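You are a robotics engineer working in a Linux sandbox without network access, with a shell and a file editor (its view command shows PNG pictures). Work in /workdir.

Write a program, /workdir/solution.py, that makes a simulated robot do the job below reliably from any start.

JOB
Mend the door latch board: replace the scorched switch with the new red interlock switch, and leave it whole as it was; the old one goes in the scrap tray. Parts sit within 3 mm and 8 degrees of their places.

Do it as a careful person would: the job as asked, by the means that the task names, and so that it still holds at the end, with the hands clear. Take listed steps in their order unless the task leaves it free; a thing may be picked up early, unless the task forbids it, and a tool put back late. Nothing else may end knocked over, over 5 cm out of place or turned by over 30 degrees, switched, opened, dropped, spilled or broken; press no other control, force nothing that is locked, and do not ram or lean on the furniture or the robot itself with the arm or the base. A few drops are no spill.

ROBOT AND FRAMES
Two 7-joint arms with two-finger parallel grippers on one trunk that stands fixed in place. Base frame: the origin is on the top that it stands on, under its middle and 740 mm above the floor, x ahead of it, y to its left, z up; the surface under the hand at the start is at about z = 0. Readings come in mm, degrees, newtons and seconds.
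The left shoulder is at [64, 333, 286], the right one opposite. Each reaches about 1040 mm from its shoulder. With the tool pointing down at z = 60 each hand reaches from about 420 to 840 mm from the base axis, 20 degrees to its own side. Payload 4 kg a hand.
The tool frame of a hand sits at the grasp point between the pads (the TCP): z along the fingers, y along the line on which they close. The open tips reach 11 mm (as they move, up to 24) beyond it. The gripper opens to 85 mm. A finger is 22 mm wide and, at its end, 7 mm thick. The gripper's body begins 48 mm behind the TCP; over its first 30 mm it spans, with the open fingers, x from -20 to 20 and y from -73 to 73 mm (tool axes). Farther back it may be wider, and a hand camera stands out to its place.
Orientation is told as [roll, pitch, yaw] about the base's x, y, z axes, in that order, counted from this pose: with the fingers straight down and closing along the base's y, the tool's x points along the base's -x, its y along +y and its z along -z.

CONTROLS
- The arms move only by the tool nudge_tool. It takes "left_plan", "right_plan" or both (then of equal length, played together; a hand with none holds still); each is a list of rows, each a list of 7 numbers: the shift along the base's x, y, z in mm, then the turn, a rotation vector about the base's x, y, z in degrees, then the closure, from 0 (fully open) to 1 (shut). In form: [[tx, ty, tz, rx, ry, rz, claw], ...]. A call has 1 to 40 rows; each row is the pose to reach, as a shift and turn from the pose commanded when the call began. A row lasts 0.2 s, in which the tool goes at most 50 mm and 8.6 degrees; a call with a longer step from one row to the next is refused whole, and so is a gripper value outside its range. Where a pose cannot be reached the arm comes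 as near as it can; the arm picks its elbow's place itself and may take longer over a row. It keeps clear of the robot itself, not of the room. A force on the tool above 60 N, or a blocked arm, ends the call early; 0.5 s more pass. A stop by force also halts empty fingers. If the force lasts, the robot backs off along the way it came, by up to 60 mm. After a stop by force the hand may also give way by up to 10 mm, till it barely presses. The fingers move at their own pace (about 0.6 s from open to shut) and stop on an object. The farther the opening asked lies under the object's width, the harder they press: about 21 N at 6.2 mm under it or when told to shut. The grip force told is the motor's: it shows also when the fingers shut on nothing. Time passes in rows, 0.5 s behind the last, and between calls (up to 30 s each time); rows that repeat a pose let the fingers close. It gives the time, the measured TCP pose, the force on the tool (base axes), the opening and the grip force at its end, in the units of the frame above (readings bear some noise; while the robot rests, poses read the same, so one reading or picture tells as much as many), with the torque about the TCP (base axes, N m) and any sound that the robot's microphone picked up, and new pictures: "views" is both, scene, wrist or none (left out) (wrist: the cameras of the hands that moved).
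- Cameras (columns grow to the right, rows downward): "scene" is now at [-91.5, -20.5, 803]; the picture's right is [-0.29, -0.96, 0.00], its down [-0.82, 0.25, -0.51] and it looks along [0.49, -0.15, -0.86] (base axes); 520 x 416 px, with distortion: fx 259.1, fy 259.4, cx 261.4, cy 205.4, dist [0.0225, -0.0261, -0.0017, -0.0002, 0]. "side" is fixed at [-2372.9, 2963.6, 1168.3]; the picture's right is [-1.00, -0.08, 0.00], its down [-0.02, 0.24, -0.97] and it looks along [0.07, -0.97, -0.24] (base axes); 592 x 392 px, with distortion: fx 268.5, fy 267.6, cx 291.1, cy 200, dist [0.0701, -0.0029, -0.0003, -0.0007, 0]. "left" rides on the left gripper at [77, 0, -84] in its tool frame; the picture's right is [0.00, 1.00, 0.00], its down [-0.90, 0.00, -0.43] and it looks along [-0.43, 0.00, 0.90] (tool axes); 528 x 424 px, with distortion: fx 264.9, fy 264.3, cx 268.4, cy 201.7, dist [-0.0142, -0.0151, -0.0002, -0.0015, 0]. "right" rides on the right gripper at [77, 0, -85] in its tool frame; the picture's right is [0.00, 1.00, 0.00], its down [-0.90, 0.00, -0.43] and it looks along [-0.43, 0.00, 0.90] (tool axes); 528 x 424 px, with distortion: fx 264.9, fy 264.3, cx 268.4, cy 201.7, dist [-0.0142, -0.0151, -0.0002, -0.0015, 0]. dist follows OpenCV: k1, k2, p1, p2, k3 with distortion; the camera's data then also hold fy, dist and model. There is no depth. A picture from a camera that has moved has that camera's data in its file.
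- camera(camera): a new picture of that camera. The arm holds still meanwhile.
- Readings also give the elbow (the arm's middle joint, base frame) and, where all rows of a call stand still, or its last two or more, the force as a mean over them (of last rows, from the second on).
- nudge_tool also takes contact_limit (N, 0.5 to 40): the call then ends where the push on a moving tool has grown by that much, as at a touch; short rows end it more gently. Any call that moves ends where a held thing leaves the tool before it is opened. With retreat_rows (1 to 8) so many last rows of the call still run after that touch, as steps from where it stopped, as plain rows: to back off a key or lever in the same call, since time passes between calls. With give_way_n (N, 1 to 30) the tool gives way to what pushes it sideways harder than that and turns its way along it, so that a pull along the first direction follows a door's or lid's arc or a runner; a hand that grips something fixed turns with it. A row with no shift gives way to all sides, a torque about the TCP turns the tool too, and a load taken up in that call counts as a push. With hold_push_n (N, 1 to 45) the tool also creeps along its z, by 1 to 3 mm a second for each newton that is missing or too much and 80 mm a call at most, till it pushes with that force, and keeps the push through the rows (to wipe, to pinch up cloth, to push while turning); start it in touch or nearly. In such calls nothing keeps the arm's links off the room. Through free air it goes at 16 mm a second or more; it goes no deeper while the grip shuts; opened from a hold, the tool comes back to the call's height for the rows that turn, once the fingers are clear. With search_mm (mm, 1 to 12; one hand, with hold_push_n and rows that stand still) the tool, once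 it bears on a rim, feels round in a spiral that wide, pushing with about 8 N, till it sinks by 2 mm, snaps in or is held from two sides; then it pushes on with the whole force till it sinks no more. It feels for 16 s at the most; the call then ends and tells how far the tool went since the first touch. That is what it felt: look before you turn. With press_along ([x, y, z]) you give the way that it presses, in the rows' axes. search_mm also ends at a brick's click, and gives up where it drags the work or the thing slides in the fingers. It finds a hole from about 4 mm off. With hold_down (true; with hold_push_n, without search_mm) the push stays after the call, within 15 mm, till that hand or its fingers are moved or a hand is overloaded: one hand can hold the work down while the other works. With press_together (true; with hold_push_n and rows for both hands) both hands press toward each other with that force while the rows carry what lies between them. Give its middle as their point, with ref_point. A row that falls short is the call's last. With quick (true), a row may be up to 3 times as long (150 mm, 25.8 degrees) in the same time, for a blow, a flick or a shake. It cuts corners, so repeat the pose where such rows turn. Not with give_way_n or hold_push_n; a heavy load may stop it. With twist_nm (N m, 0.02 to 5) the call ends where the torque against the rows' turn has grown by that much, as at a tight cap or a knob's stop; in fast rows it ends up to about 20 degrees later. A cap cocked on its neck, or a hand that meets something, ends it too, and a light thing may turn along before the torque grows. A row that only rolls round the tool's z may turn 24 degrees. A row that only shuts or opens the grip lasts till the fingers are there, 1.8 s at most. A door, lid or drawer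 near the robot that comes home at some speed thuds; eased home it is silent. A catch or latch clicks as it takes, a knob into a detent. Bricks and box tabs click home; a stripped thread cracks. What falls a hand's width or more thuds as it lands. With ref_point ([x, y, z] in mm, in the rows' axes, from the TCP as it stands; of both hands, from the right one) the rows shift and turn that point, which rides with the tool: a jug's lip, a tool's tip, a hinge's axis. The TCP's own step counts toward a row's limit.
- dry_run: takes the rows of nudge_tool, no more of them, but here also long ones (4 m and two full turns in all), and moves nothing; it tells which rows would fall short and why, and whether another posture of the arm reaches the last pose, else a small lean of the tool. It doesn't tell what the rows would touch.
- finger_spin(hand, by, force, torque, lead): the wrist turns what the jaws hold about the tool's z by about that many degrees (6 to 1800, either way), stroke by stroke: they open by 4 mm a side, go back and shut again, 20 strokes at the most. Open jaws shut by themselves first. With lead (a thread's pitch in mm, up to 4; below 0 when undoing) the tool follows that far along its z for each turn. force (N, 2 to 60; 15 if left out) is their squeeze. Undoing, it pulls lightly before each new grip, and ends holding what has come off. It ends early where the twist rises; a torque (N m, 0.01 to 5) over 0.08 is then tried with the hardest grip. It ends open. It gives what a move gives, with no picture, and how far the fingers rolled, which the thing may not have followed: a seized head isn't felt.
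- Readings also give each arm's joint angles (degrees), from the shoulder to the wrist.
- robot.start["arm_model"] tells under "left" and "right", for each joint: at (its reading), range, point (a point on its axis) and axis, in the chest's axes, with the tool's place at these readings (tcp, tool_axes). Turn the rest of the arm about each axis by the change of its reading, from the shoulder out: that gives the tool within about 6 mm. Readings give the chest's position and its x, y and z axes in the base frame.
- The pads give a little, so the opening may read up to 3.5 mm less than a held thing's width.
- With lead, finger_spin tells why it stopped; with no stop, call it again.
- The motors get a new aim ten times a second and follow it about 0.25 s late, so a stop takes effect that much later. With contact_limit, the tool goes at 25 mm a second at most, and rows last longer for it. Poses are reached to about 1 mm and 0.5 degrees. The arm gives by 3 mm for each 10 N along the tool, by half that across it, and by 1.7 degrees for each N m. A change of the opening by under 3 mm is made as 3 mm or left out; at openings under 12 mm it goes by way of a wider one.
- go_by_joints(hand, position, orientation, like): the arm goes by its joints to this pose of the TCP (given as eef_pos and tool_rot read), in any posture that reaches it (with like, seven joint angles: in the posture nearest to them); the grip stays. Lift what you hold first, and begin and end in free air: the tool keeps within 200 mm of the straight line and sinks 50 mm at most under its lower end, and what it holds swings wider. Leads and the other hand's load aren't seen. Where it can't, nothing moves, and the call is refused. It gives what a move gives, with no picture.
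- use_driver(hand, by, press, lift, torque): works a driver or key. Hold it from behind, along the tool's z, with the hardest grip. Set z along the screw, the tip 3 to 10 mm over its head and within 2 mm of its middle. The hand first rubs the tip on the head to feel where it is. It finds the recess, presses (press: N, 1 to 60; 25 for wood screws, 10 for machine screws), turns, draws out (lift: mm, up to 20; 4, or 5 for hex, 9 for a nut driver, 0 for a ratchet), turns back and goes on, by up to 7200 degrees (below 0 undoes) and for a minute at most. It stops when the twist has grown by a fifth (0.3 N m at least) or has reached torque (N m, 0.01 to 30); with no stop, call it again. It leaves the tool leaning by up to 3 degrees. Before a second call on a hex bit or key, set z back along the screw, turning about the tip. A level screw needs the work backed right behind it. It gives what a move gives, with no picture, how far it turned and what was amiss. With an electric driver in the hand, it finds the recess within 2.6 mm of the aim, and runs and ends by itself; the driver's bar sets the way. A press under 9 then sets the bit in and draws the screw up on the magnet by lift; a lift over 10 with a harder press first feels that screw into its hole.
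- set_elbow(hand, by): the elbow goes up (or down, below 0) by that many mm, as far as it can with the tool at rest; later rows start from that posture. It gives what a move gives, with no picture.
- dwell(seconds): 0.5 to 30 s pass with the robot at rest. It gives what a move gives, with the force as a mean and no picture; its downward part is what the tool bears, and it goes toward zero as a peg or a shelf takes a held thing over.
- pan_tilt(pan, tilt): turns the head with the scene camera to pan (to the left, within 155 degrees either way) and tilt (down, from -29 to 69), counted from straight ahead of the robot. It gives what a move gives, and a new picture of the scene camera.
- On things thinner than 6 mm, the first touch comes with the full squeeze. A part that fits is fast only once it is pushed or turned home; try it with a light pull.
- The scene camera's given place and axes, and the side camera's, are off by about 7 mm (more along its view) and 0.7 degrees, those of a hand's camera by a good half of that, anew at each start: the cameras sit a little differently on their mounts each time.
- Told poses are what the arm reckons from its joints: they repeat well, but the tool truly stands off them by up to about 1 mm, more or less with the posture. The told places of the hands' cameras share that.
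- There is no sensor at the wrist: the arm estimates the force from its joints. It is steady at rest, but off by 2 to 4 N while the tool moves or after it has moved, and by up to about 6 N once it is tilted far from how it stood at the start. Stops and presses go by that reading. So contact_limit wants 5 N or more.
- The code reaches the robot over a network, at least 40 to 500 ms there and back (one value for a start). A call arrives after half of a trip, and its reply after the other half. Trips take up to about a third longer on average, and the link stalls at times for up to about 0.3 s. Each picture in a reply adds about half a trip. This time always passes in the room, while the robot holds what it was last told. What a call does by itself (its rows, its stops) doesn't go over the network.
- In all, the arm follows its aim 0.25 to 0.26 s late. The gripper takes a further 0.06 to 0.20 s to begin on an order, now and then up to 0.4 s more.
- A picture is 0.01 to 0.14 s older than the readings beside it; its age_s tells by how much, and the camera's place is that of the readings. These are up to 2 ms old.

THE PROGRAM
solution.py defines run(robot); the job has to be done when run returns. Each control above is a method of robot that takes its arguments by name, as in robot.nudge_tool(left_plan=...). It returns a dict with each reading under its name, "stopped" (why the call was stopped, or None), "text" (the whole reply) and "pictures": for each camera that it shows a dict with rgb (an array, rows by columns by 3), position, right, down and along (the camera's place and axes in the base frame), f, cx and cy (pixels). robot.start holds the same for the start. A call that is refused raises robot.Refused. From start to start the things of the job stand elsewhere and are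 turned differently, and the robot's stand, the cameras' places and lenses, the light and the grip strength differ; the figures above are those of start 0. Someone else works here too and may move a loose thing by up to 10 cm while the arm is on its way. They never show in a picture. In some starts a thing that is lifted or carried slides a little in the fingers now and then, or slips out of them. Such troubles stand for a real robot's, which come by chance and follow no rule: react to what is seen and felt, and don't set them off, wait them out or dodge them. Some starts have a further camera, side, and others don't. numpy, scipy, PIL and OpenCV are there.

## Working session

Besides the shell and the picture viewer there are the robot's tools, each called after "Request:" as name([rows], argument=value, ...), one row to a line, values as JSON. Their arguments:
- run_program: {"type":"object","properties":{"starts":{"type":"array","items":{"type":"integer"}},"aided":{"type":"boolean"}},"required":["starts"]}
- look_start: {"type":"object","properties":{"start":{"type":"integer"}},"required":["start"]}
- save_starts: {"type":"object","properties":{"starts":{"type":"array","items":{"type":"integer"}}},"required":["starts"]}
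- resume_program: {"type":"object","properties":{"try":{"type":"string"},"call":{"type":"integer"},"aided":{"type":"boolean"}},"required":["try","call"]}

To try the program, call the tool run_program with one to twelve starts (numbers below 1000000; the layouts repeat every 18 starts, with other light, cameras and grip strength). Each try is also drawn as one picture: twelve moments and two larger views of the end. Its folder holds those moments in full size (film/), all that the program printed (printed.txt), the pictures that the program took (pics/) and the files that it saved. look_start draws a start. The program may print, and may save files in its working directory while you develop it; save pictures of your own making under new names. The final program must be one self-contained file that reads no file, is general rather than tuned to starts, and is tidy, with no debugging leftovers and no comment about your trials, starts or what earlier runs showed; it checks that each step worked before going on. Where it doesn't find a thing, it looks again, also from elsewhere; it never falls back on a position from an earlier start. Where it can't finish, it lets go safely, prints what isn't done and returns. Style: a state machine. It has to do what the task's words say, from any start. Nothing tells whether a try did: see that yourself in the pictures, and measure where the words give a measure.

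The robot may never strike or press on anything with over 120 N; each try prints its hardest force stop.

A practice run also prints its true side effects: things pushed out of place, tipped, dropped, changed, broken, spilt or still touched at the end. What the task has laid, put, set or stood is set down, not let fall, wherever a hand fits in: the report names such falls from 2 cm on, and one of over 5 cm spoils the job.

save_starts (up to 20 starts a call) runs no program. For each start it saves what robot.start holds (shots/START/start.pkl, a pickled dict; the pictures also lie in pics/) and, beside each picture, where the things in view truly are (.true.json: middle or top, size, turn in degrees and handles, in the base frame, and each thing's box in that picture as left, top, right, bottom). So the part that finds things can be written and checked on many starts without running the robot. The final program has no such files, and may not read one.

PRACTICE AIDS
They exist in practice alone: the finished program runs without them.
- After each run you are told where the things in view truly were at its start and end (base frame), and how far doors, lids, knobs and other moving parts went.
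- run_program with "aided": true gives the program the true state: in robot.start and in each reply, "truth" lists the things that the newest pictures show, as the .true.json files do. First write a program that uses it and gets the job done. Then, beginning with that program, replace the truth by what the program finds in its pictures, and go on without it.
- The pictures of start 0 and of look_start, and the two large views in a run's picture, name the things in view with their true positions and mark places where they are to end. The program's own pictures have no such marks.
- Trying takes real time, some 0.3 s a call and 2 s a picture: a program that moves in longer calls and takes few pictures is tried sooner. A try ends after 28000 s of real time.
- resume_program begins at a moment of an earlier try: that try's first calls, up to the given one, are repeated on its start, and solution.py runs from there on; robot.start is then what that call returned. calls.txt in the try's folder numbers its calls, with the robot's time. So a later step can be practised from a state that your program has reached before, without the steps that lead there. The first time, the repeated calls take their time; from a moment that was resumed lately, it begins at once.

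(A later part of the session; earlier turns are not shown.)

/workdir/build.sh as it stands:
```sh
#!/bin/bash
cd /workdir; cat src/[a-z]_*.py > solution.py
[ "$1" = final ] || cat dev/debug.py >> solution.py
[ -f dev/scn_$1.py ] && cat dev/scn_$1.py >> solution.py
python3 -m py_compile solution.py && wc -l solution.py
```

```bash
cd /workdir && cat src/c_things.py src/e_room.py
```

```text
# ----------------------------------------------------------------------------- things

def block(length, width, bottom, top, radius=0.0):
    """The corners of an upright block with rounded upright edges."""
    angles = np.arange(7.5, 360.0, 15.0) if radius else np.arange(45.0, 360.0, 90.0)
    ring = np.array([np.sign(heading(angle)) * [length / 2 - radius, width / 2 - radius, 0]
                     + radius * heading(angle) for angle in angles])
    return np.vstack([ring + z * UP for z in {bottom, top}])


def lightness(view):
    return (view.rgb.mean(axis=2) / 2.0) ** 2


def redness(view):
    red, green = view.rgb[..., 0], view.rgb[..., 1]
    return 2.0 * (red - green) / (red + green + 0.2)


def yellowness(view):
    red, blue = view.rgb[..., 0], view.rgb[..., 2]
    return 2.0 * (red - blue) / (red + blue + 0.2)


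def drabness(view):
    return redness(view) - 0.6 * view.tones[..., 2]


@dataclass(frozen=True, eq=False)
class Shape:
    """What a kind of thing looks like. Its frame lies in the middle of its underside."""
    corners: np.ndarray         # of the solid whose silhouette is fitted
    contrast: Callable          # a picture in which the thing is lighter than what is round it
    least_edge: float
    patches: tuple              # its colour pattern from above
    pattern_height: float
    grain: float                # the step in which the pattern is sought
    search_yaws: range
    end_marks: list = ()        # colours and points that tell one end from the other
    least_score: float = 0.45   # of its colour pattern
    ends_from: float = None     # a slender thing matches only if its ends, beyond this x, do


PLATE_TOP, TRAY_FLOOR = 19.0, 4.0
BOARD = Shape(
    block(163.0, 76.2, PLATE_TOP, PLATE_TOP), lightness, 0.025,
    (Patch("white", 0.45, (-79, 79, -36, 36), (-79, 79, -18, 18)),
     Patch("dark", 0.25, (-90, 90, -48, 48), (-83, 83, -40, 40)),
     Patch("green", 0.3, (-122, 122, -82, 82), (-106, 106, -68, 68))),
    PLATE_TOP, 3.0, range(0, 180, 5),
    [("blue", flat_grid(range(34, 47, 2), range(-8, 19, 2), 29.0))])
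TRAY = Shape(
    block(120.0, 90.0, 24.0, 24.0, 12.0), yellowness, 0.08,
    (Patch("yellow", 0.6, (-55, 55, -40, 40)),
     Patch("yellow", -0.4, (-80, 80, -65, 65), (-66, 66, -51, 51))),
    14.0, 3.0, range(0, 180, 5))
LEAFLET = Shape(
    np.array([(x, y, z) for x in (-210, 210) for y, z in ((0, 0), (134, 265), (200, 0))], float),
    lightness, 0.05,
    (Patch("white", 0.25, (-205, 205, 4, 24)),
     Patch("green", -0.25, (-205, 205, 4, 24)),
     Patch("green", 0.3, (-210, 210, -20, -4)),
     Patch("green", 0.2, (-245, 245, -4, 20), (-218, 218, -4, 20))),
    0.0, 5.0, range(0, 360, 3))
SWITCH = Shape(
    block(16.0, 28.0, 0.0, 10.3, 1.5), redness, 0.08,
    (Patch("red", 0.6, (-7, 7, -13, 13)),
     Patch("red", -0.4, (-17, 17, -23, 23), (-11, 11, -17, 17))),
    7.0, 1.5, range(0, 180, 10),
    [("gold", flat_grid(np.arange(-5, 5.1, 0.5), range(17, 22), 5.0))])
SCORCHED = replace(
    SWITCH, contrast=drabness, end_marks=(), least_score=0.55,
    patches=(Patch("sooty", 0.38, (-7, 7, -13, 13)), Patch("red", 0.22, (-7, 7, -13, 13)),
             Patch("sooty", -0.4, (-17, 17, -23, 23), (-11, 11, -17, 17))))
BAR = Shape(
    block(158.0, 16.0, 0.0, 10.0, 4.0), drabness, 0.06,
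    (Patch("dark", 0.5, (-76, 76, -6, 6)),
     Patch("dark", -0.3, (-76, 76, -22, 22), (-76, 76, -13, 13)),
     Patch("dark", -0.2, (-96, 96, -8, 8), (-84, 84, -8, 8))),
    7.0, 2.0, range(0, 180, 3), ends_from=77.0)
CAP = Shape(
    block(18.0, 18.0, 0.0, 15.0, 9.0), redness, 0.08,
    (Patch("orange", 0.6, (-7, 7, -7, 7)),
     Patch("orange", -0.4, (-21, 21, -21, 21), (-15, 15, -15, 15))),
    8.0, 1.5, range(1))

SEAT_LINE = 4.5     # posts and switches stand this far off the white plate's middle
BOARD_BOXES = [     # x, y, length, width, top
    (0, SEAT_LINE, 180, 100, 16),           # base
    (0, 0, 163, 76, PLATE_TOP),             # plate
    (0, -13, 96, 3, 24),                    # rib
    *[(side * x, *rest) for side in (-1, 1) for x, *rest in (
        (39, SEAT_LINE, 20, 28, 29.3),      # neighbouring switch
        (39, 22.5, 14, 8, 26.8),            # its terminals
        (44, -27, 32, 9, 29),               # ramp
        (68, SEAT_LINE, 16, 16, 29.3),      # collar
        (68, SEAT_LINE, 6, 6, 48))]]        # post
BOARD_RIMS = [      # the base's dark edges, which look like the bar
    block(180.0, width, 0.0, 16.0) + [0, y, 0] for y, width in ((47.0, 15.0), (-42.5, 6.0))]
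TRAY_BOXES = [(0, 0, 120, 90, TRAY_FLOOR), (-58, 0, 4, 90, 24), (58, 0, 4, 90, 24),
              (0, -43, 120, 4, 24), (0, 43, 120, 4, 24)]


class Place(Enum):
    BOARD = auto()      # on its pins or posts
    HAND = auto()
    LOOSE = auto()
    TRAY = auto()


class Thing:
    """Something on the table, and where it was last seen."""

    def __init__(self, name, shape, boxes):
        self.name, self.shape = name, shape
        boxes = np.array(boxes, float)      # the room it takes up; the first spans the others
        self.middles = boxes[:, [0, 1, 4]] * [1.0, 1.0, 0.5]
        self.halves = boxes[:, 2:] / 2.0
        self.pose = None
        self.lost = True

    def lose(self):
        self.lost = True

    def gap(self, points):
        outside = np.abs(self.pose.local(points)[..., None, :] - self.middles) - self.halves
        return np.linalg.norm(np.maximum(outside, 0.0), axis=-1).min(axis=-1)

    def is_under(self, point):
        return self.gap(point * [1.0, 1.0, 0.0]) < 0.01

    def solid(self):
        length, width, height = 2.0 * self.halves.max(axis=0)
        return self.pose.apply(block(length, width, 0.0, height) + self.middles[0] * [1, 1, 0])


@dataclass(frozen=True, eq=False)
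class Hold:
    """A way to take a part and put it down again."""
    taking: Pose        # the tool's pose in the part's frame
    putting: Pose       # the tool's pose in the level frame on which the part is put
    width: float

    def moved(self, change):
        return Hold(self.taking @ change, self.putting @ change, self.width)

    @property
    def keeps_level(self):
        return self.taking.is_near(self.putting, 0.1, 0.1)


FINGER_PLAY = 10.0          # the fingers come down this much wider than a part
TILTS = (0, 12, -12, 24, -24)
SLIDES = (0.0, 6.0, -6.0)   # how far off its middle a pad may meet a part
PUSH_STROKE = 33.0
TURNING_TILT = 56.0         # a part that is let go at this tilt settles on its next side
QUARTER_TURNS = (np.eye(3), turn([90, 0, 0]), turn([0, 90, 0]))


def tips_at(point, yaw, tilt):
    return Pose.of_tool(point, yaw, tilt) @ Pose([0.0, 0.0, -TIP_REACH])


def finger_sweep(opening, width):
    """The room that fingers need to come down and close to a width, as points in the tool frame."""
    return np.array([(x, side * y, TIP_REACH - back) for back in (0, 12, 25, 40) for side in (-1, 1)
                     for x in np.linspace(-PAD_HALF_WIDTH, PAD_HALF_WIDTH, 5)
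                     for y in np.linspace(width / 2 + 1.0, opening / 2 + 7 + 0.35 * back, 4)])


class Part(Thing):
    """Something that is taken from the board or put on it."""
    pin_length = None       # how far its pins or posts rise over the seat
    grips = ()              # cost, point, closing axis and width, in its own frame
    tip_gap = 1.8           # between the fingertips and what it rests on
    turns = (0,)            # the turns that leave it the same
    rests = QUARTER_TURNS[:2]       # the sides on which it can lie
    turning_tilts = (-24,)          # at which it is taken to be turned over, the best first
    holes = ()              # the faces round them, and their radius: they tell which side is up

    def __init__(self, name, shape, boxes, place, seat):
        super().__init__(name, shape, boxes)
        self.place = place
        self.lost = place is not Place.BOARD
        self.doubtful = False       # it may lie any way up
        self.fumbles = 0            # how often the fingers have missed it as it lies
        self.seat = Pose(seat)      # in the board's frame
        self.middle = shape.corners.mean(axis=0)

    def lose(self):
        self.place, self.lost, self.doubtful = Place.LOOSE, True, True

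    @property
    def centre(self):
        return self.pose.apply(self.middle)

    @property
    def corners(self):
        return self.pose.apply(self.shape.corners)

    @property
    def upright(self):
        return self.pose.R[2, 2] > 0.9999

    def posed(self, centre, axes):
        return Pose(centre - axes @ self.middle, axes)

    def distance_from(self, pose):
        """How far the part's outside is from where it would be in that pose."""
        others = pose.apply(self.shape.corners)
        return np.linalg.norm(self.corners[:, None] - others, axis=2).min(axis=1).max()

    def turns_to_upright(self, axes):
        """The quarter turns that a hand needs to bring the part upright from these axes."""
        if axes[2, 2] > 0.7:
            return 0
        return 1 if max(axes[2] @ heading(90 + yaw) for yaw in self.turns) > 0.7 else 2

    def upmost_axis(self):
        axis = self.pose.R[:, np.abs(self.pose.R[2]).argmax()]
        return axis * np.sign(axis[2])

    def footing(self, yaw, lean):
        """The frame under the side that faces down once a hand at `yaw` has leaned on by `lean`."""
        if self.upright and not lean:
            return self.pose
        pitch = np.degrees(np.arctan2(self.upmost_axis() @ heading(yaw), self.upmost_axis()[2]))
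        frame = Pose.of_thing(self.centre, yaw, pitch - lean)
        return frame @ Pose(frame.local(self.corners)[:, 2].min() * UP)

    def holds(self, gap, turn_over=False):
        """The holds for which `gap` shows room, each with a cost."""
        holds = []
        tilts = self.turning_tilts if turn_over else TILTS
        tip_gap = self.tip_gap if self.upright else Part.tip_gap
        for (cost, point, axis, width), sign, tilt in itertools.product(self.grips, (1, -1), tilts):
            closing = sign * self.pose.R @ axis
            if abs(closing[2]) > 0.72:
                continue
            yaw, point = bearing(closing) - 90.0, self.pose.apply(self.middle + point)
            footing = self.footing(yaw, (TURNING_TILT - tilt) * turn_over)
            turns_left = self.turns_to_upright(footing.R.T @ self.pose.R)
            if turn_over and turns_left >= self.turns_to_upright(self.pose.R):
                continue
            half = self.footing(yaw, 0.0).local(self.centre)[2]
            droop = PAD_HALF_WIDTH * abs(np.sin(np.radians(tilt)))
            deepest = max(tip_gap + droop - half, half - 14.0)
            cost += 1.5 * ((tilt - tilts[0]) / 12.0) ** 2 + 6.0 * abs(closing[2])
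            sweep = finger_sweep(width + FINGER_PLAY, width)
            for slide, z in itertools.product(SLIDES, np.arange(deepest, droop + 1.5, 1.0)):
                tool = tips_at(point + slide * heading(yaw) + z * UP, yaw, tilt)
                if gap(tool.apply(sweep)).min() > 1.2:
                    hold = Hold(self.pose.inverse() @ tool, footing.inverse() @ tool, width)
                    holds.append((cost + z - deepest + abs(slide), hold))
                    break
        return holds

    def turning_holds(self, gap):
        return self.holds(gap, turn_over=True)

    def pushes(self, gap):
        """The strokes with which shut fingers can push the part into the open, each with a cost."""
        pushes, sweep = [], finger_sweep(0.0, 0.0)
        around = self.centre + flat_grid(range(-18, 19, 3), range(-18, 19, 3), 0.0)
        heights = (-1.0, self.corners[:, 2].max() - self.centre[2] - 3.0)
        for angle in range(0, 360, 15):
            way = Pose.of_thing(self.centre, angle)
            shifts = np.linspace(0.0, PUSH_STROKE, 4)[:, None, None] * heading(angle)
            crowding = np.mean(gap(around + shifts) < 1.0)
            behind = way.local(self.solid())[:, 0].min() - PAD_HALF_WIDTH - 3.0
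            yaws = (angle, angle + 180)
            for slide, z, yaw, tilt in itertools.product(SLIDES, heights, yaws, TILTS):
                tool = tips_at(way.apply([behind, slide, z]), yaw, tilt)
                if gap(tool.apply(sweep) + shifts[:3]).min() > 1.2:
                    start, end = (self.pose.inverse() @ tool.shifted(shifts[k, 0]) for k in (0, -1))
                    cost = 25.0 * crowding + abs(slide) / 6.0 + abs(tilt) / 12.0 + z / 3.0
                    pushes.append((cost, Hold(start, end, 0.0)))
        return pushes


class Switch(Part):
    pin_length = 7.0
    grips = ((0, (0, 5, 0), (1, 0, 0), 16.0),       # clear of the plunger
             (0, (0, 0, 0), (0, 0, 1), 10.3))
    rests = QUARTER_TURNS
    holes = [(Pose.of_thing((5.1 * end, 11.1 * end, z), tilt=tilt), 2.4)
             for end in (-1, 1) for z, tilt in ((0.0, 180.0), (10.3, 0.0))]

    def __init__(self, name, shape, place):
        boxes = [(0, 4, 20, 36, 7.8), (0, 0, 20, 28, 10.3)]     # with and without the terminals
        super().__init__(name, shape, boxes, place, (0, SEAT_LINE, PLATE_TOP))


class Bar(Part):
    pin_length = 18.7
    grips = [(abs(x) / 3.0, (x, 0, 0), axis, width) for x in (0, 25, -25, 50, -50)
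             for axis, width in (((0, 1, 0), 16.0), ((0, 0, 1), 10.0))]
    turns = (0, 180)

    def __init__(self):
        boxes = [(0, 0, 158, 16, 10)]
        super().__init__("keeper bar", BAR, boxes, Place.BOARD, (0, SEAT_LINE, 29.3))


class Cap(Part):
    pin_length = 8.0
    grips = [(3, (0, 0, 0), (0, 0, 1), 15.0)] + [      # held across its corners it rolls a little
        (2 * (angle % 90 == 0), (0, 0, 0), heading(angle), 18.0) for angle in range(0, 180, 30)]
    tip_gap = 3.0
    turns = range(0, 360, 30)
    turning_tilts = (-18, -24, -10, 0)
    holes = [(Pose.of_thing((0, 0, 0), tilt=180.0), 5.5)]

    def __init__(self, x):
        boxes = [(0, 0, 18, 18, 15)]
        super().__init__("retainer cap", CAP, boxes, Place.BOARD, (x, SEAT_LINE, 40.0))
        self.fast = True        # pushed home on its post


# ------------------------------------------------------------------------------- room

MATCHED = 0.5           # the least support of an outline
WELL_MATCHED = 0.7      # the same, for one on which a camera is calibrated
STILL_THERE = 0.38      # the same, for an outline that lies just where it was expected
SCRAPPED = 0.4          # the least score of the scorched switch's pattern within the tray
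SEARCH_RADIUS = 140.0   # how far from its last place a thing is sought at first
MAT_STEP, MAT_RADIUS = 5.0, 800.0
FINGER_ROOM = 38.0      # free mat kept round a part that is laid down
HAND_ROOM = 170.0       # wished for between it and anything tall, in case it gets moved


class Room:
    """What is known of the table and the things on it."""

    def __init__(self, feet):
        self.feet = feet        # where the mast and the arms stand
        self.leaflet = Thing("leaflet", LEAFLET, [(0, 100, 420, 200, 265)])
        self.board = Thing("latch board", BOARD, BOARD_BOXES)
        self.tray = Thing("scrap tray", TRAY, TRAY_BOXES)
        self.caps = [Cap(-68.0), Cap(68.0)]
        self.bar = Bar()
        self.old = Switch("scorched switch", SCORCHED, Place.BOARD)
        self.new = Switch("red interlock switch", SWITCH, Place.LOOSE)
        self.kept = [*self.caps, self.bar, self.new]
        self.parts = [*self.kept, self.old]
        self.mat_points = grid_points((0.0, 0.0), MAT_RADIUS, MAT_STEP, 0.0)
        self.mat = np.zeros(self.mat_points.shape[:2], bool)        # where bare mat was seen

    def lost(self):
        return [thing for thing in (self.leaflet, self.board, self.tray, *self.parts) if thing.lost]

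    def doubtful(self):
        return [part for part in self.parts if part.doubtful]

    def astray(self):
        """The loose parts that cannot be fitted from the way they lie."""
        return [part for part in self.kept if part.place is Place.LOOSE
                and not (part.upright and part.pose.p[2] <= TRAY_FLOOR)]

    def low_things(self, but=None):
        parts = [part for part in self.parts if part.place is not Place.HAND and part is not but]
        return [thing for thing in (self.board, self.tray, *parts) if thing.pose is not None]

    def gap(self, points, but=None):
        """How far each point is from the table and the low things on it."""
        gaps = [thing.gap(points) for thing in self.low_things(but)]
        return np.min([points[..., 2], *gaps], axis=0)

    def tall_gap(self, points):
        """How far each point on the table is from the leaflet, the mast and the arms' bases."""
        gaps = [flat_distance(points, foot) - COLUMN_RADIUS for foot in self.feet]
        return np.min([self.leaflet.gap(points), *gaps], axis=0)

    def leaflet_gap(self, balls):
        """How far these balls keep from the leaflet's slopes."""
        if self.leaflet.pose is None:
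            return np.inf
        x, y, z = self.leaflet.pose.local(balls[:, :3]).T
        foot, ridge, back = LEAFLET.corners[:3, 1:]
        front_gap = (z * ridge[0] - y * ridge[1]) / np.linalg.norm(ridge - foot)
        back_gap = (z * (back - ridge)[0] + (y - back[0]) * ridge[1]) / np.linalg.norm(ridge - back)
        across = np.maximum.reduce([front_gap, back_gap, z - ridge[1], np.zeros_like(z)])
        along = np.maximum(np.abs(x) - self.leaflet.halves[0, 0], 0.0)
        return (np.hypot(across, along) - balls[:, 3]).min() - 6.0

    # the mat

    def map_mat(self, views):
        for view in views:
            self.mat |= view.votes("green", view.project(self.mat_points)) > 0.9

    def on_map(self, values, points):
        return sample(values.astype(np.float32), (points[..., :2] + MAT_RADIUS) / MAT_STEP)

    def on_table(self, points):
        seen = np.argwhere(self.mat)[:, ::-1].astype(np.int32)
        table = cv2.fillConvexPoly(np.zeros(self.mat.shape, np.uint8), cv2.convexHull(seen), 1)
        return self.on_map(table, points) > 0.5

    def free_room(self, points):
        """How far the bare mat reaches round each point."""
        room = cv2.distanceTransform(self.mat.astype(np.uint8), cv2.DIST_L2, 5) * MAT_STEP
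        return np.min([self.on_map(room, points)]
                      + [thing.gap(points) for thing in self.low_things()], axis=0)

    def use_up(self, point):
        """A place for laying a part down is tried only once."""
        self.mat &= flat_distance(self.mat_points, point) > 20.0

    def free_spots(self, part, near):
        """Poses in which a part can be laid on the mat, each with a cost."""
        centres = grid_points(near, 360.0, 20.0, 0.0).reshape(-1, 3)
        radius = min(part.halves.max(), 20.0)
        spots = []
        for yaw in range(0, 360, 30):
            axis = np.linspace(-1, 1, 5)[:, None] * heading(yaw) * (part.halves.max() - radius)
            room = self.free_room(centres[:, None] + axis).min(axis=1) - radius
            free = centres[room > FINGER_ROOM]
            cramp = np.maximum(HAND_ROOM - self.tall_gap(free[:, None] + axis / 2.0).min(axis=1), 0)
            costs = flat_distance(free, near) / 150.0 + cramp / 60.0
            axes = turn(yaw * UP)
            spots += [(cost, Pose(centre, axes)) for cost, centre in zip(costs, free)]
        return spots

    # finding things

    def look_alikes(self, thing):
        return [other for other in self.low_things(thing)
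                if type(other) is type(thing) and other is not thing and not other.lost]

    def apart_from_others(self, view, thing):
        """The view without the leaflet's drawings and whatever looks like this thing."""
        solids = [self.leaflet.pose.apply(LEAFLET.corners)]
        solids += [other.solid() for other in self.look_alikes(thing)]
        if thing.pose is None and not self.board.lost:
            solids.append(self.board.solid())
        if thing is self.bar:
            solids += [self.board.pose.apply(rim) for rim in BOARD_RIMS]
        return view.without(solids)

    def search(self, thing, views, centre, radius, floor=0.0):
        """Looks for a thing's colour pattern, and notes its rough pose if it is there."""
        if thing is self.leaflet:
            matches = [spot(views, LEAFLET, centre, radius)]
        elif self.leaflet.lost:
            return
        else:
            matches = [spot([self.apart_from_others(view, thing)], thing.shape, centre, radius,
                            floor, self.on_table) for view in views]
        score, pose = max(matches, key=first)
        if score > thing.shape.least_score:
            self.note(thing, pose, views)

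    def note(self, thing, pose, views):
        """Takes an upright pose over, the right way round as far as the views tell."""
        if thing.pose and thing is not self.leaflet and abs(wrap(pose.yaw - thing.pose.yaw)) > 90:
            pose = pose.turned(180.0)
        for colour, points in thing.shape.end_marks:
            this, other = (max(view.share(colour, way.apply(points)) for view in views)
                           for way in (pose, pose.turned(180.0)))
            if other > this + 0.08:
                pose = pose.turned(180.0)
        thing.pose, thing.lost = pose, False
        for part in self.parts:
            if thing is self.board and part.place is Place.BOARD:
                part.pose = pose @ part.seat

    def measure(self, thing, view):
        """Measures a thing that ought to be in view; it may have been moved a little way."""
        upright = thing not in self.parts or thing.upright
        spread = (5, 5, 0, 0, 0, 0 if thing.shape is CAP and upright else 4)
        fit = fit_outline([view], thing.shape, thing.pose, spread)
        found = fit.support > (STILL_THERE if fit.pose.is_near(thing.pose, 1.5, 1.5) else MATCHED)
        if not found and upright:
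            self.search(thing, [view], thing.pose.p, SEARCH_RADIUS, thing.pose.p[2])
            fit = fit_outline([view], thing.shape, thing.pose, spread)
            found = fit.support > MATCHED
        if not found:
            thing.lose()
            raise Trouble(f"the {thing.name} is not where it was")
        if upright:
            self.note(thing, fit.pose, [view])
        else:
            thing.pose = fit.pose

    def examine(self, part, views):
        """Finds from several close views how a part lies, any way up and at any height."""
        apart = [self.apart_from_others(view, part) for view in views]
        matches = [spot(apart, part.shape, part.centre, 60.0, floor) for floor in (0, 12, 24, 36)]
        rough = max(matches, key=first)[1]
        centre = rough.p + part.shape.pattern_height * UP
        yaws = rough.yaw + np.array((0,) if part is self.bar else (0, 45, 90, 135))
        guesses = [part.posed(centre, turn(yaw * UP) @ rest) for rest in part.rests for yaw in yaws]
        fits = [fit_outline(views, part.shape, guess, (6, 6, 8, 8, 8, 20), reaches=(12, 7, 4, 2, 2))
                for guess in guesses]
        fit = max(fits, key=lambda fit: fit.support)
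        centre = fit.pose.apply(part.middle)
        if fit.support < 0.4 or any(other.gap(centre) < 0.01 for other in self.look_alikes(part)):
            part.lose()
            raise Trouble(f"the {part.name} cannot be made out")
        part.pose, part.doubtful = self.right_side_up(part, fit.pose, views), False
        self.settle(part)

    def right_side_up(self, part, pose, views):
        """Of the four poses with this silhouette, the one whose marks are seen."""
        def likelihood(way):
            seen = [view.shows_hole(way @ face, radius) for view in views
                    for face, radius in part.holes]
            seen += [view.share(colour, way.apply(points)) for view in views
                     for colour, points in part.shape.end_marks]
            return sum(seen) + 0.05 * way.R[2, 2] + 0.01 * np.trace(way.R.T @ part.pose.R)

        half_turns = [np.eye(3), *turn(180.0 * np.eye(3))]
        return max((part.posed(pose.apply(part.middle), pose.R @ half) for half in half_turns),
                   key=likelihood)

    def settle(self, part):
        """Tells from a part's pose whether it is on its seat, in the tray or flat on a floor."""
        seat = self.board.pose @ part.seat
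        if part.distance_from(seat) < 3.0 and part.turns_to_upright(part.pose.R) == 0:
            part.pose, part.place = seat, Place.BOARD
            return
        in_tray = self.tray.is_under(part.centre) and part.centre[2] < 20.0
        part.place = Place.TRAY if in_tray and part is self.old else Place.LOOSE
        levelling = Rotation.align_vectors([UP], [part.upmost_axis()])[0].as_matrix()
        level = part.posed(part.centre, levelling @ part.pose.R)
        lowest = level.apply(part.shape.corners)[:, 2].min()
        level = level.shifted((TRAY_FLOOR * in_tray - lowest) * UP)
        if part.distance_from(level) < 3.5:
            part.pose = level
```

```bash
cd /workdir && cat src/d_arm.py; cat dev/cal2.py
```

```text
# ------------------------------------------------------------------------------- arms

SIDES = ("left", "right")
UPPER_ARM, FOREARM, HAND = 420.8, 314.3, 309.5
COLUMN_RADIUS = 58.0
HAND_BALLS = np.array([     # the hand's envelope in its tool frame: x, y, z, radius
    [0, 0, -310, 50], [0, 0, -260, 50], [0, 0, -210, 50], [0, 0, -165, 50], [0, 0, -120, 48],
    [0, 0, -75, 42], [0, 35, -45, 27], [0, -35, -45, 27], [67, 0, -90, 30]], float)
FINGER_BALLS = np.array([[0, 15, 3, 20], [0, -15, 3, 20]], float)
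MAST_BALLS = np.array([[0, 0, 25, 52], [0, 0, 75, 40], [5, 0, 120, 42], [-55, 0, 125, 45],
                       [-91, -10, 800, 75]]
                      + [[-10 - 0.1 * z, 0, z, 28] for z in range(160, 760, 40)], float)
HIGH = 400.0                # a TCP height that clears everything on the table
TOUCH, FIRM = 7.0, 24.0     # N
STEEP = 30.0                # beyond this tilt the arm, left to itself, swings its elbow wide
LEAN_HEIGHT = 150.0         # where the hand leans into and out of a steep tilt
INWARD = 35.0               # an arm folds and unfolds turned this far toward the middle
FOLDED = (-25.0, 40.0, 20.0)        # shoulder, elbow and wrist angles
HALF_FOLDED = (-12.0, 62.0, 58.0)
UNFOLDED = (0.0, 85.0, 95.0)


def gap_between(balls, others):
    distance = np.linalg.norm(balls[:, None, :3] - others[None, :, :3], axis=2)
    return (distance - balls[:, None, 3] - others[None, :, 3]).min()


def is_steep(tool):
    return abs(tool.tilt) > STEEP


def levelled(tool):
    return Pose.of_tool(tool.p, tool.yaw) if is_steep(tool) else tool


def balls_along(start, end, radius, count):
    return np.c_[np.linspace(start, end, count), np.full(count, float(radius))]


class Linkage:
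    """The kinematics of one arm."""

    def __init__(self, start, side):
        model = start["arm_model"][side]
        chest = Pose(start["chest position"], np.array(start["chest axes"]).T)
        self.at = np.array(model["at"])
        self.limits = np.array(model["range"])
        self.points = chest.apply(model["point"])
        self.axes = np.array(model["axis"]) @ chest.R.T
        self.axes /= np.linalg.norm(self.axes, axis=1, keepdims=True)
        tool_axes = Rotation.from_matrix(np.array(model["tool_axes"]).T).as_matrix()
        self.tool = chest @ Pose(model["tcp"], tool_axes)
        self.shoulder = np.r_[self.points[0, :2], self.points[1, 2]]
        self.foot = self.shoulder * [1, 1, 0]
        self.sense = np.sign(self.axes[0, 2])       # the two arms count their turns mirrored

    def forward(self, joints):
        """The tool's pose, and each joint's point and axis."""
        turns = turn(self.axes * (np.asarray(joints) - self.at)[:, None])
        link, points, axes = Pose(), [], []
        for point, axis, rotation in zip(self.points, self.axes, turns):
            points.append(link.apply(point))
            axes.append(link.R @ axis)
            link = link @ Pose(point - rotation @ point, rotation)
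        return link @ self.tool, np.array(points), np.array(axes)

    def upright(self, azimuth, bends, roll=0.0):
        """The posture that lies in the vertical plane at this azimuth."""
        shoulder, elbow, wrist = bends
        return np.array([azimuth * self.sense, shoulder, 0, elbow, 0, wrist, roll * self.sense])

    def inverse(self, pose, swing):
        """Joint angles for a tool pose, elbow up and swung aside by `swing`; or None."""
        span = pose.apply([0, 0, -HAND]) - self.shoulder
        length = np.linalg.norm(span)
        cosine = (length ** 2 - UPPER_ARM ** 2 - FOREARM ** 2) / (2 * UPPER_ARM * FOREARM)
        if not -0.85 < cosine < 1.0:
            return None
        elbow = np.arccos(cosine)
        shoulder = (np.arccos(span[2] / length)
                    - np.arctan2(FOREARM * np.sin(elbow), UPPER_ARM + FOREARM * cosine))
        bends = np.degrees([shoulder, elbow, np.pi - shoulder - elbow])
        joints = self.upright(bearing(span), bends, wrap(pose.yaw - bearing(span) - 180.0))
        for _ in range(20):
            joints[2] += np.clip(swing - joints[2], -12.5, 12.5)
            tool, points, axes = self.forward(joints)
            error = np.r_[pose.p - tool.p, 300 * np.radians(turn_vector(pose.R @ tool.R.T))]
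            if np.abs(error).max() < 1.0 and joints[2] == swing:
                return wrap(joints)
            jacobian = np.vstack([np.cross(axes, tool.p - points).T, 300 * axes.T])
            jacobian[:, 2] = 0.0
            step = np.degrees(np.linalg.solve(jacobian.T @ jacobian + 30 * np.eye(7),
                                              jacobian.T @ error))
            joints += step / max(1.0, np.abs(step).max() / 25.0)
        return None

    def column_balls(self):
        return balls_along(self.foot, self.shoulder, COLUMN_RADIUS, 7)

    def link_balls(self, joints):
        points = self.forward(joints)[1]
        return np.vstack([balls_along(self.shoulder, points[3], 55, 9),
                          balls_along(points[3], points[5], 48, 7)])


class Arm:
    """One arm: finds postures and ways that keep clear, and moves along them."""

    def __init__(self, robot, side, room):
        self.robot, self.side, self.room = robot, side, room
        self.reading = dict(robot.start)
        self.linkage = Linkage(robot.start, side)
        self.inward = -INWARD * np.sign(self.linkage.shoulder[1])
        other = Linkage(robot.start, "right" if side == "left" else "left")
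        self.fixed_balls = np.vstack([MAST_BALLS, other.column_balls(),
                                      other.link_balls(other.upright(-self.inward, FOLDED))])
        self.aim = self.pose            # the commanded pose, as far as it is known
        self.goal = self.pose           # where it last set out for
        self.claw = 0.0
        self.load = None                # the part in the fingers
        self.hold = None
        self.heard_snap = False
        self.folded = False
        self.mount = Pose()             # how the camera sits off its told place
        self.calibrated = False

    # readings

    def read(self, name):
        return self.reading[f"{self.side}_{name}"]

    @property
    def pose(self):
        rotation = Rotation.from_euler("xyz", self.read("tool_rot"), degrees=True)
        return Pose(self.read("eef_pos"), rotation.as_matrix() @ FINGERS_DOWN)

    @property
    def joints(self):
        return np.array(self.read("joint angles"))

    @property
    def roll(self):
        return self.joints[6] * self.linkage.sense

    @property
    def opening(self):
        return self.read("opening")

    def load_pose(self, tool):
        return tool @ self.hold.taking.inverse()

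    def look(self):
        picture = self.robot.camera(camera=self.side)["pictures"][self.side]
        return View(picture, self.pose, self.opening, self.mount)

    # planning

    def hand_clearance(self, pose):
        balls = np.vstack([HAND_BALLS, FINGER_BALLS])
        if self.load:
            ends = self.load.shape.corners[self.load.shape.corners[:, 0].argsort()[[0, -1]]]
            balls = np.vstack([balls, balls_along(*self.hold.taking.local(ends), 10, 5)])
        balls = np.c_[pose.apply(balls[:, :3]), balls[:, 3]]
        return min(gap_between(balls, self.fixed_balls),
                   gap_between(balls, self.linkage.column_balls()),
                   self.room.leaflet_gap(balls))

    def posture(self, pose):
        """The strain of the easiest posture for a pose, and its joints; (inf, None) if none."""
        best = (np.inf, None)
        hand_gap = self.hand_clearance(pose)
        if hand_gap < 3:
            return best
        for swing in (0.0,) if is_steep(pose) else (0.0, 25.0, -25.0, 50.0, -50.0):
            if best[0] < abs(swing) / 50.0 + 0.3:
                break
            joints = self.linkage.inverse(pose, swing)
            if joints is None:
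                continue
            lowest, highest = self.linkage.limits.T
            slack = np.minimum(joints - lowest, highest - joints)
            gap = min(hand_gap, gap_between(self.linkage.link_balls(joints), self.fixed_balls))
            if gap < 3 or np.any(slack < [10, 10, 10, 2, 10, 5, 15]) or joints[3] < 14:
                continue
            strain = (abs(swing) / 50.0 + max(0, 35 - gap) / 10.0 + max(0, 55 - slack[6]) / 20.0
                      + max(0, joints[3] - 136) / 3.0 + max(0, 35 - joints[3]) / 10.0
                      + max(0, 18 - abs(joints[5])) / 9.0)
            if strain < best[0]:
                best = (strain, joints)
        return best

    def polar(self, pose, roll_near):
        """A pose as azimuth and radius from the shoulder, height, wrist roll and tilt."""
        offset = pose.p - self.linkage.shoulder
        roll = roll_near + wrap(pose.yaw - bearing(offset) - 180.0 - roll_near)
        return np.array([bearing(offset), np.hypot(*offset[:2]), pose.p[2], roll, pose.tilt])

    def from_polar(self, polar):
        azimuth, radius, z, roll, tilt = polar
        p = self.linkage.foot + radius * heading(azimuth) + z * UP
        return Pose.of_tool(p, roll + azimuth + 180.0, tilt)

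    def sweep(self, start, end):
        """The poses of a move that is straight in polar terms, one to a row."""
        change = np.abs(end - start)
        length = np.linalg.norm([np.radians(change[0]) * max(start[1], end[1]), *change[1:3]])
        angle = np.hypot(end[0] + end[3] - start[0] - start[3], change[4])
        rows = int(max(length / 40.0, angle / 7.5)) + 1
        return [self.from_polar(polar) for polar in np.linspace(start, end, rows + 1)[1:]]

    def route(self, start, end):
        """The poses of a way that keeps the hand clear, going round by one point if it must."""
        ends = min(self.hand_clearance(self.from_polar(polar)) for polar in (start, end))
        wanted = min(15.0, ends - 3.0)
        azimuths = np.add.outer(np.linspace(start[0], end[0], 3), [-12, 0, 12]).ravel()
        heights = max(start[2], end[2]) + np.array([0, 120, 240])
        rolls = np.linspace(start[3], end[3], 3)
        detours = [np.array(via) for via in itertools.product(
            azimuths, range(270, 600, 80), heights, rolls, end[4:])]
        weights = np.array([7.0, 1.0, 1.0, 1.0, 1.0])
        detours.sort(key=lambda via: np.linalg.norm((via - start) * weights)
                     + np.linalg.norm((via - end) * weights))
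        for via in [None] + detours:
            if via is None:
                poses = self.sweep(start, end)
            elif self.posture(self.from_polar(via))[1] is not None:
                poses = self.sweep(start, via) + self.sweep(via, end)
            else:
                continue
            if all(self.hand_clearance(pose) >= wanted for pose in poses):
                return poses
        raise OutOfReach(f"the {self.side} hand finds no clear way")

    # moving

    def run_rows(self, poses, **options):
        rows = [[*(pose.p - self.aim.p), *turn_vector(pose.R @ self.aim.R.T), self.claw]
                for pose in poses]
        reply = self.robot.nudge_tool(**{f"{self.side}_plan": np.array(rows).tolist()}, **options)
        self.reading.update(reply)
        self.heard_snap |= "snap" in reply["text"]
        self.aim = self.pose if reply["stopped"] else poses[-1]
        if not options and self.is_at(self.aim):
            self.aim = self.aim.toward(self.pose, 0.3)      # evens out the scatter of single moves
        self.check_load()
        if reply["stopped"] and not options:
            raise Trouble(f"the {self.side} arm met something on its way")
        return reply

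    def check_load(self):
        if self.load and self.opening < 5.0:
            part, self.load = self.load, None
            part.pose = self.load_pose(self.pose)
            part.lose()
            raise Trouble(f"the {part.name} slipped out of the fingers")

    def is_at(self, pose):
        return self.pose.is_near(pose, 4.0, 2.0)

    def straight(self, goal, step=35.0, **options):
        """A short straight move in rows of `step` mm."""
        distance, angle = self.aim.apart(goal)
        rows = min(int(max(distance / step, angle / 7.5)) + 1, 40)
        poses = [self.aim.toward(goal, (row + 1) / rows) for row in range(rows)]
        return self.run_rows(poses, **options)

    def feel_in(self):
        """From a touch on the tips of pins, feels round for the holes under a light push."""
        self.run_rows([self.aim] * 2, hold_push_n=9.0, search_mm=4.0, press_along=[0, 0, -1])
        self.aim = self.pose

    def push_down(self, depth):
        """Pushes down by `depth`, or till the push is firm, and eases off; tells if it was firm."""
        start = self.aim
        reply = self.straight(start.shifted(-depth * UP), 0.5, contact_limit=FIRM)
        self.straight(start.at_height(self.pose.p[2]), contact_limit=40.0)
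        return bool(reply["stopped"])

    def rise_to(self, z, step=35.0):
        if self.aim.p[2] < z - 1.0:
            self.straight(self.aim.at_height(z), step)

    def by_joints(self, joints, pose=None):
        pose = pose or self.linkage.forward(joints)[0]
        orientation = Rotation.from_matrix(pose.R @ FINGERS_DOWN).as_euler("xyz", degrees=True)
        try:
            reply = self.robot.go_by_joints(hand=self.side, position=pose.p.tolist(),
                                            orientation=orientation.tolist(), like=joints.tolist())
        except self.robot.Refused as refusal:
            raise OutOfReach(f"the {self.side} arm cannot go to {pose.p.round()}") from refusal
        self.reading.update(reply)
        self.aim = self.pose
        self.check_load()
        if reply["stopped"]:
            raise Trouble(f"the {self.side} arm met something on its way")

    def joints_for(self, pose):
        joints = self.posture(pose)[1]
        if joints is None:
            raise OutOfReach(f"the {self.side} hand cannot reach {pose.p.round()}")
        return joints

    def lean_to(self, pose):
        """Leans the hand over a pose by the joints, so that the elbow stays up."""
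        self.rise_to(LEAN_HEIGHT, 10.0)
        self.goal = pose.at_height(self.aim.p[2])
        self.by_joints(self.joints_for(self.goal), self.goal)

    def travel(self, goal):
        """Goes through free air to a pose, and ends in about the posture planned for it."""
        if is_steep(self.aim):
            self.lean_to(levelled(self.aim))
        self.goal = goal
        joints = self.joints_for(goal)
        start = self.polar(self.aim, self.roll)
        if not self.aim.is_near(self.from_polar(start), 1.0, 1.0):
            self.straight(self.from_polar(start))
        poses = self.route(start, self.polar(goal, joints[6] * self.linkage.sense))
        for begin in range(0, len(poses), 20):
            leg = poses[begin:begin + 20]
            self.run_rows(leg)
            if not self.is_at(leg[-1]):         # the arm's own choice of posture got stuck
                self.by_joints(self.joints_for(leg[-1]), leg[-1])
        elbow = self.linkage.forward(joints)[1][3]
        if (np.linalg.norm(self.read("elbow") - elbow) > 110
                or abs(self.joints[6] - joints[6]) > 40):
            with contextlib.suppress(OutOfReach):
                self.by_joints(joints, goal)

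    def look_from(self, poses):
        """Yields a view from each pose, or from as near to it as the hand gets."""
        for pose in poses:
            with contextlib.suppress(OutOfReach):
                self.travel(pose)
            yield self.look()

    def viewpoints(self, point, z, ahead, count, sway=0.0):
        """Up to `count` poses, turned well apart, from which the camera sees a point."""
        offset = point - self.linkage.shoulder
        azimuth = bearing(offset)
        radius = np.clip(np.hypot(*offset[:2]), 270.0, 700.0 - 0.4 * z)
        centre = self.from_polar([azimuth, radius, z, 0.0, 0.0]).p
        rolls = np.linspace(-135.0, 135.0, 10) * (-1 if self.roll > 0 else 1)
        choices = []
        for roll in rolls:
            turned = Pose.of_thing(centre, azimuth + 180.0 + roll)
            poses = [Pose.of_tool(turned.apply([ahead, y, 0]), turned.yaw) for y in (-sway, sway)]
            poses = [pose for pose in poses if self.posture(pose)[0] < 3.0]
            if poses:
                choices.append(poses)
        if not choices:
            return []
        picks = np.unique(np.linspace(0, len(choices) - 1, count).round().astype(int))
        return [choices[pick][-(order % 2)] for order, pick in enumerate(picks)]

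    def set_opening(self, width):
        claw = float(np.clip(1.0 - width / FULL_OPENING, 0.0, 1.0))
        if claw != self.claw:
            self.claw = claw
            self.run_rows([self.aim] * 4)

    def fold(self):
        """Lifts the hand clear and folds the arm up over its base."""
        if self.folded:
            return
        azimuth = self.polar(self.pose, 0.0)[0]
        if azimuth / self.inward > 1.0:
            azimuth = self.inward
        self.travel(self.from_polar([azimuth, 310.0, HIGH, np.clip(self.roll, -90, 90), 0.0]))
        self.by_joints(self.linkage.upright(azimuth, HALF_FOLDED, self.roll))
        self.by_joints(self.linkage.upright(self.inward, FOLDED, self.roll))
        self.folded = True

    def unfold(self):
        if self.folded:
            for bends in (HALF_FOLDED, UNFOLDED):
                self.by_joints(self.linkage.upright(self.inward, bends, self.roll))
            self.folded = False
import os; os.environ['OMP_NUM_THREADS']=os.environ['OPENBLAS_NUM_THREADS']='1'
exec(open('dev/base.py').read())
import re,multiprocessing as mp
cv2.setNumThreads(1)
SP=[(.4,.4,.4),(.1,.1,.1),(.05,.05,.05),(.025,.025,.025),(.012,.012,.012),(0,0,0)]
YAW={}
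cases=[]
for r in sorted(glob.glob('runs/03[0-356]_*')):
    L=open(r+'/log.txt').read().split('\n')
    for i,l in enumerate(L):
        if 'fit BOARD' in l and 'mount' in l:
            k=0
            while 'spot' in L[i-1-k]: k+=1
            n=int(re.search(r'v(\d+)',L[i-1-k]).group(1)); side=L[i-1-k].split()[2]
            later=[]
            for j in range(i+1,len(L)):
                if 'fit BOARD' in L[j] and 'mount' not in L[j] and 'look' in L[j-1] and side in L[j-1] and float(L[j].split('sup=')[1])>.8:
                    later.append(int(re.search(r'v(\d+)',L[j-1]).group(1)))
            if k>=3 and len(later)>=8: cases.append((r,n,k,later[::2][:10]))
def one(c):
    r,n,k,later=c
    ld=lambda m: pickle.load(open(f'{r}/v{m:03d}.pkl','rb'))
    ds=[ld(m) for m in range(n-k+1,n+1)]; vs=[mk(d) for d in ds]; p0=Pose(*ds[-1]['things']['latch board1'])
    ms=[spot([v],BOARD,p0.p,40.) for v in vs]; mean=Pose(np.mean([m[1].p for m in ms],axis=0),p0.R)
    lv=[mk(ld(m)) for m in later]; cams=[v.camera for v in lv]; out=[]
    for sp in SP:
        x=fit_outline(vs,BOARD,mean,(10,10,0,0,0,5),mount_spread=(4,4,7,*sp),reaches=(20,12,6,3,2,2))
        fs=[]
        for v,cam in zip(lv,cams):
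            v.camera=cam@x.mount; fs.append(fit_outline([v],BOARD,x.pose,(5,5,0,0,0,4)))
        P=np.array([f.pose.p for f in fs]); 
        out.append((np.sqrt(((P-P.mean(0))**2).sum(1).mean()),x.support,np.mean([f.support for f in fs]),x.pose.yaw%180))
    return out
if __name__=='__main__':
    with mp.Pool(2) as P: R=np.array(P.map(one,cases))
    pickle.dump((cases,R),open('/tmp/cal2.pkl','wb'))
    lay=np.array([int(c[0].split('start')[1])%18 for c in cases]); dy=R[:,:,3].copy()
    for l in set(lay): dy[lay==l]-=np.median(R[lay==l][:,2:5,3])
    print(len(cases))
    for i,sp in enumerate(SP): print(sp,'scatter mean %.2f p90 %.2f max %.2f'%(R[:,i,0].mean(),np.percentile(R[:,i,0],90),R[:,i,0].max()),'sup mean %.3f min %.2f later %.3f'%(R[:,i,1].mean(),R[:,i,1].min(),R[:,i,2].mean()),'yaw sd %.2f max %.2f'%(dy[:,i].std(),abs(dy[:,i]).max()))
```

```bash
cd /workdir && ./build.sh
```

```text
1924 solution.py
```

Request:
run_program(starts=[55,37,7,19], aided=true)

```text
start 55: the program ran to its end; ended at 354 s after 170 calls; force stops 0; side effects: none; picture: runs/037_start55/film.png
truly, at the start (base frame, mm): latch board middle [227.0, 143.0, 24.0], turned -115.0 degrees; grey monitor switch middle [246.0, 176.0, 24.0], turned -115.0 degrees; red interlock switch middle [99.0, 27.0, 5.0], turned 154.0 degrees; blue sensing switch middle [213.0, 103.0, 24.0], turned -115.0 degrees; keeper bar middle [227.0, 143.0, 34.0], turned -115.0 degrees; retainer cap middle [255.0, 205.0, 47.0], turned -115.0 degrees; retainer cap middle [198.0, 81.0, 47.0], turned -115.0 degrees; scorched switch middle [230.0, 140.0, 24.0], turned -115.0 degrees; scrap top [187.0, -135.0, 4.0], turned -90.0 degrees; leaflet middle [428.0, 249.0, 133.0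], turned -91.0 degrees; scrap tray middle [187.0, -135.0, 12.0], turned -90.0 degrees
truly, at the end (base frame, mm): latch board middle [227.0, 143.0, 24.0], turned -115.0 degrees; grey monitor switch middle [247.0, 176.0, 24.0], turned -115.0 degrees; red interlock switch middle [230.0, 140.0, 24.0], turned -115.0 degrees; blue sensing switch middle [213.0, 103.0, 24.0], turned -115.0 degrees; keeper bar middle [227.0, 143.0, 34.0], turned -115.0 degrees; retainer cap middle [255.0, 205.0, 47.0], turned -116.0 degrees; retainer cap middle [198.0, 81.0, 47.0], turned -114.0 degrees; scorched switch middle [185.0, -136.0, 9.0], turned 180.0 degrees; scrap top [187.0, -135.0, 4.0], turned -90.0 degrees; leaflet middle [428.0, 249.0, 133.0], turned -91.0 degrees; scrap tray middle [187.0, -135.0, 12.0], turned -90.0 degrees
The latch board is mended.

start 37: the program ran to its end; ended at 300 s after 171 calls; force stops 0; side effects: none; picture: runs/037_start37/film.png
truly, at the start (base frame, mm): latch board middle [226.0, 143.0, 24.0], turned -115.0 degrees; grey monitor switch middle [246.0, 176.0, 24.0], turned -115.0 degrees; red interlock switch middle [99.0, 27.0, 5.0], turned 154.0 degrees; blue sensing switch middle [213.0, 104.0, 24.0], turned -115.0 degrees; keeper bar middle [226.0, 143.0, 34.0], turned -115.0 degrees; retainer cap middle [255.0, 205.0, 47.0], turned -115.0 degrees; retainer cap middle [198.0, 81.0, 47.0], turned -115.0 degrees; scorched switch middle [230.0, 140.0, 24.0], turned -115.0 degrees; scrap top [187.0, -135.0, 4.0], turned -90.0 degrees; leaflet middle [428.0, 249.0, 133.0], turned -91.0 degrees; scrap tray middle [187.0, -135.0, 12.0], turned -90.0 degrees
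truly, at the end (base frame, mm): latch board middle [226.0, 143.0, 24.0], turned -115.0 degrees; grey monitor switch middle [246.0, 176.0, 24.0], turned -115.0 degrees; red interlock switch middle [230.0, 140.0, 24.0], turned -115.0 degrees; blue sensing switch middle [213.0, 104.0, 24.0], turned -115.0 degrees; keeper bar middle [226.0, 143.0, 34.0], turned -114.0 degrees; retainer cap middle [255.0, 205.0, 47.0], turned -114.0 degrees; retainer cap middle [198.0, 81.0, 47.0], turned -115.0 degrees; scorched switch middle [185.0, -134.0, 9.0], turned 180.0 degrees; scrap top [187.0, -135.0, 4.0], turned -90.0 degrees; leaflet middle [428.0, 249.0, 133.0], turned -91.0 degrees; scrap tray middle [187.0, -135.0, 12.0], turned -90.0 degrees
The latch board is mended.

start 7: the program ran to its end; ended at 382 s after 194 calls; force stops 0; side effects: none; picture: runs/037_start7/film.png
truly, at the start (base frame, mm): latch board middle [365.0, -272.0, 24.0], turned -56.0 degrees; grey monitor switch middle [347.0, -237.0, 24.0], turned -56.0 degrees; red interlock switch middle [180.0, -230.0, 5.0], turned -8.0 degrees; blue sensing switch middle [392.0, -303.0, 24.0], turned -56.0 degrees; keeper bar middle [365.0, -272.0, 34.0], turned -56.0 degrees; retainer cap middle [327.0, -216.0, 47.0], turned -56.0 degrees; retainer cap middle [404.0, -328.0, 47.0], turned -56.0 degrees; scorched switch middle [369.0, -270.0, 24.0], turned -56.0 degrees; scrap top [511.0, -387.0, 4.0], turned -45.0 degrees; leaflet middle [481.0, -50.0, 133.0], turned -57.0 degrees; scrap tray middle [511.0, -387.0, 12.0], turned -45.0 degrees
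truly, at the end (base frame, mm): latch board middle [365.0, -272.0, 24.0], turned -56.0 degrees; grey monitor switch middle [347.0, -237.0, 24.0], turned -56.0 degrees; red interlock switch middle [370.0, -271.0, 24.0], turned -56.0 degrees; blue sensing switch middle [392.0, -303.0, 24.0], turned -56.0 degrees; keeper bar middle [365.0, -272.0, 34.0], turned -55.0 degrees; retainer cap middle [327.0, -216.0, 47.0], turned -56.0 degrees; retainer cap middle [404.0, -328.0, 47.0], turned -58.0 degrees; scorched switch middle [518.0, -385.0, 9.0], turned -44.0 degrees; scrap top [511.0, -387.0, 4.0], turned -45.0 degrees; leaflet middle [481.0, -50.0, 133.0], turned -57.0 degrees; scrap tray middle [511.0, -387.0, 12.0], turned -45.0 degrees
The latch board is mended.

start 19: the program ran to its end; ended at 353 s after 179 calls; force stops 0; side effects: none; picture: runs/037_start19/film.png
truly, at the start (base frame, mm): latch board middle [226.0, 143.0, 24.0], turned -115.0 degrees; grey monitor switch middle [246.0, 176.0, 24.0], turned -115.0 degrees; red interlock switch middle [99.0, 27.0, 5.0], turned 154.0 degrees; blue sensing switch middle [213.0, 104.0, 24.0], turned -115.0 degrees; keeper bar middle [226.0, 143.0, 34.0], turned -115.0 degrees; retainer cap middle [255.0, 205.0, 47.0], turned -115.0 degrees; retainer cap middle [198.0, 81.0, 47.0], turned -115.0 degrees; scorched switch middle [230.0, 140.0, 24.0], turned -115.0 degrees; scrap top [187.0, -135.0, 4.0], turned -90.0 degrees; leaflet middle [428.0, 249.0, 133.0], turned -91.0 degrees; scrap tray middle [187.0, -135.0, 12.0], turned -90.0 degrees
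truly, at the end (base frame, mm): latch board middle [227.0, 143.0, 24.0], turned -114.0 degrees; grey monitor switch middle [246.0, 176.0, 24.0], turned -114.0 degrees; red interlock switch middle [230.0, 140.0, 24.0], turned -114.0 degrees; blue sensing switch middle [213.0, 104.0, 24.0], turned -114.0 degrees; keeper bar middle [227.0, 142.0, 34.0], turned -114.0 degrees; retainer cap middle [255.0, 205.0, 47.0], turned -114.0 degrees; retainer cap middle [198.0, 81.0, 47.0], turned -115.0 degrees; scrap top [187.0, -135.0, 4.0], turned -90.0 degrees; leaflet middle [428.0, 249.0, 133.0], turned -91.0 degrees; scrap tray middle [187.0, -135.0, 12.0], turned -90.0 degrees
REMOVE_BAR: the keeper bar slipped out of the fingers
The latch board is mended.
```

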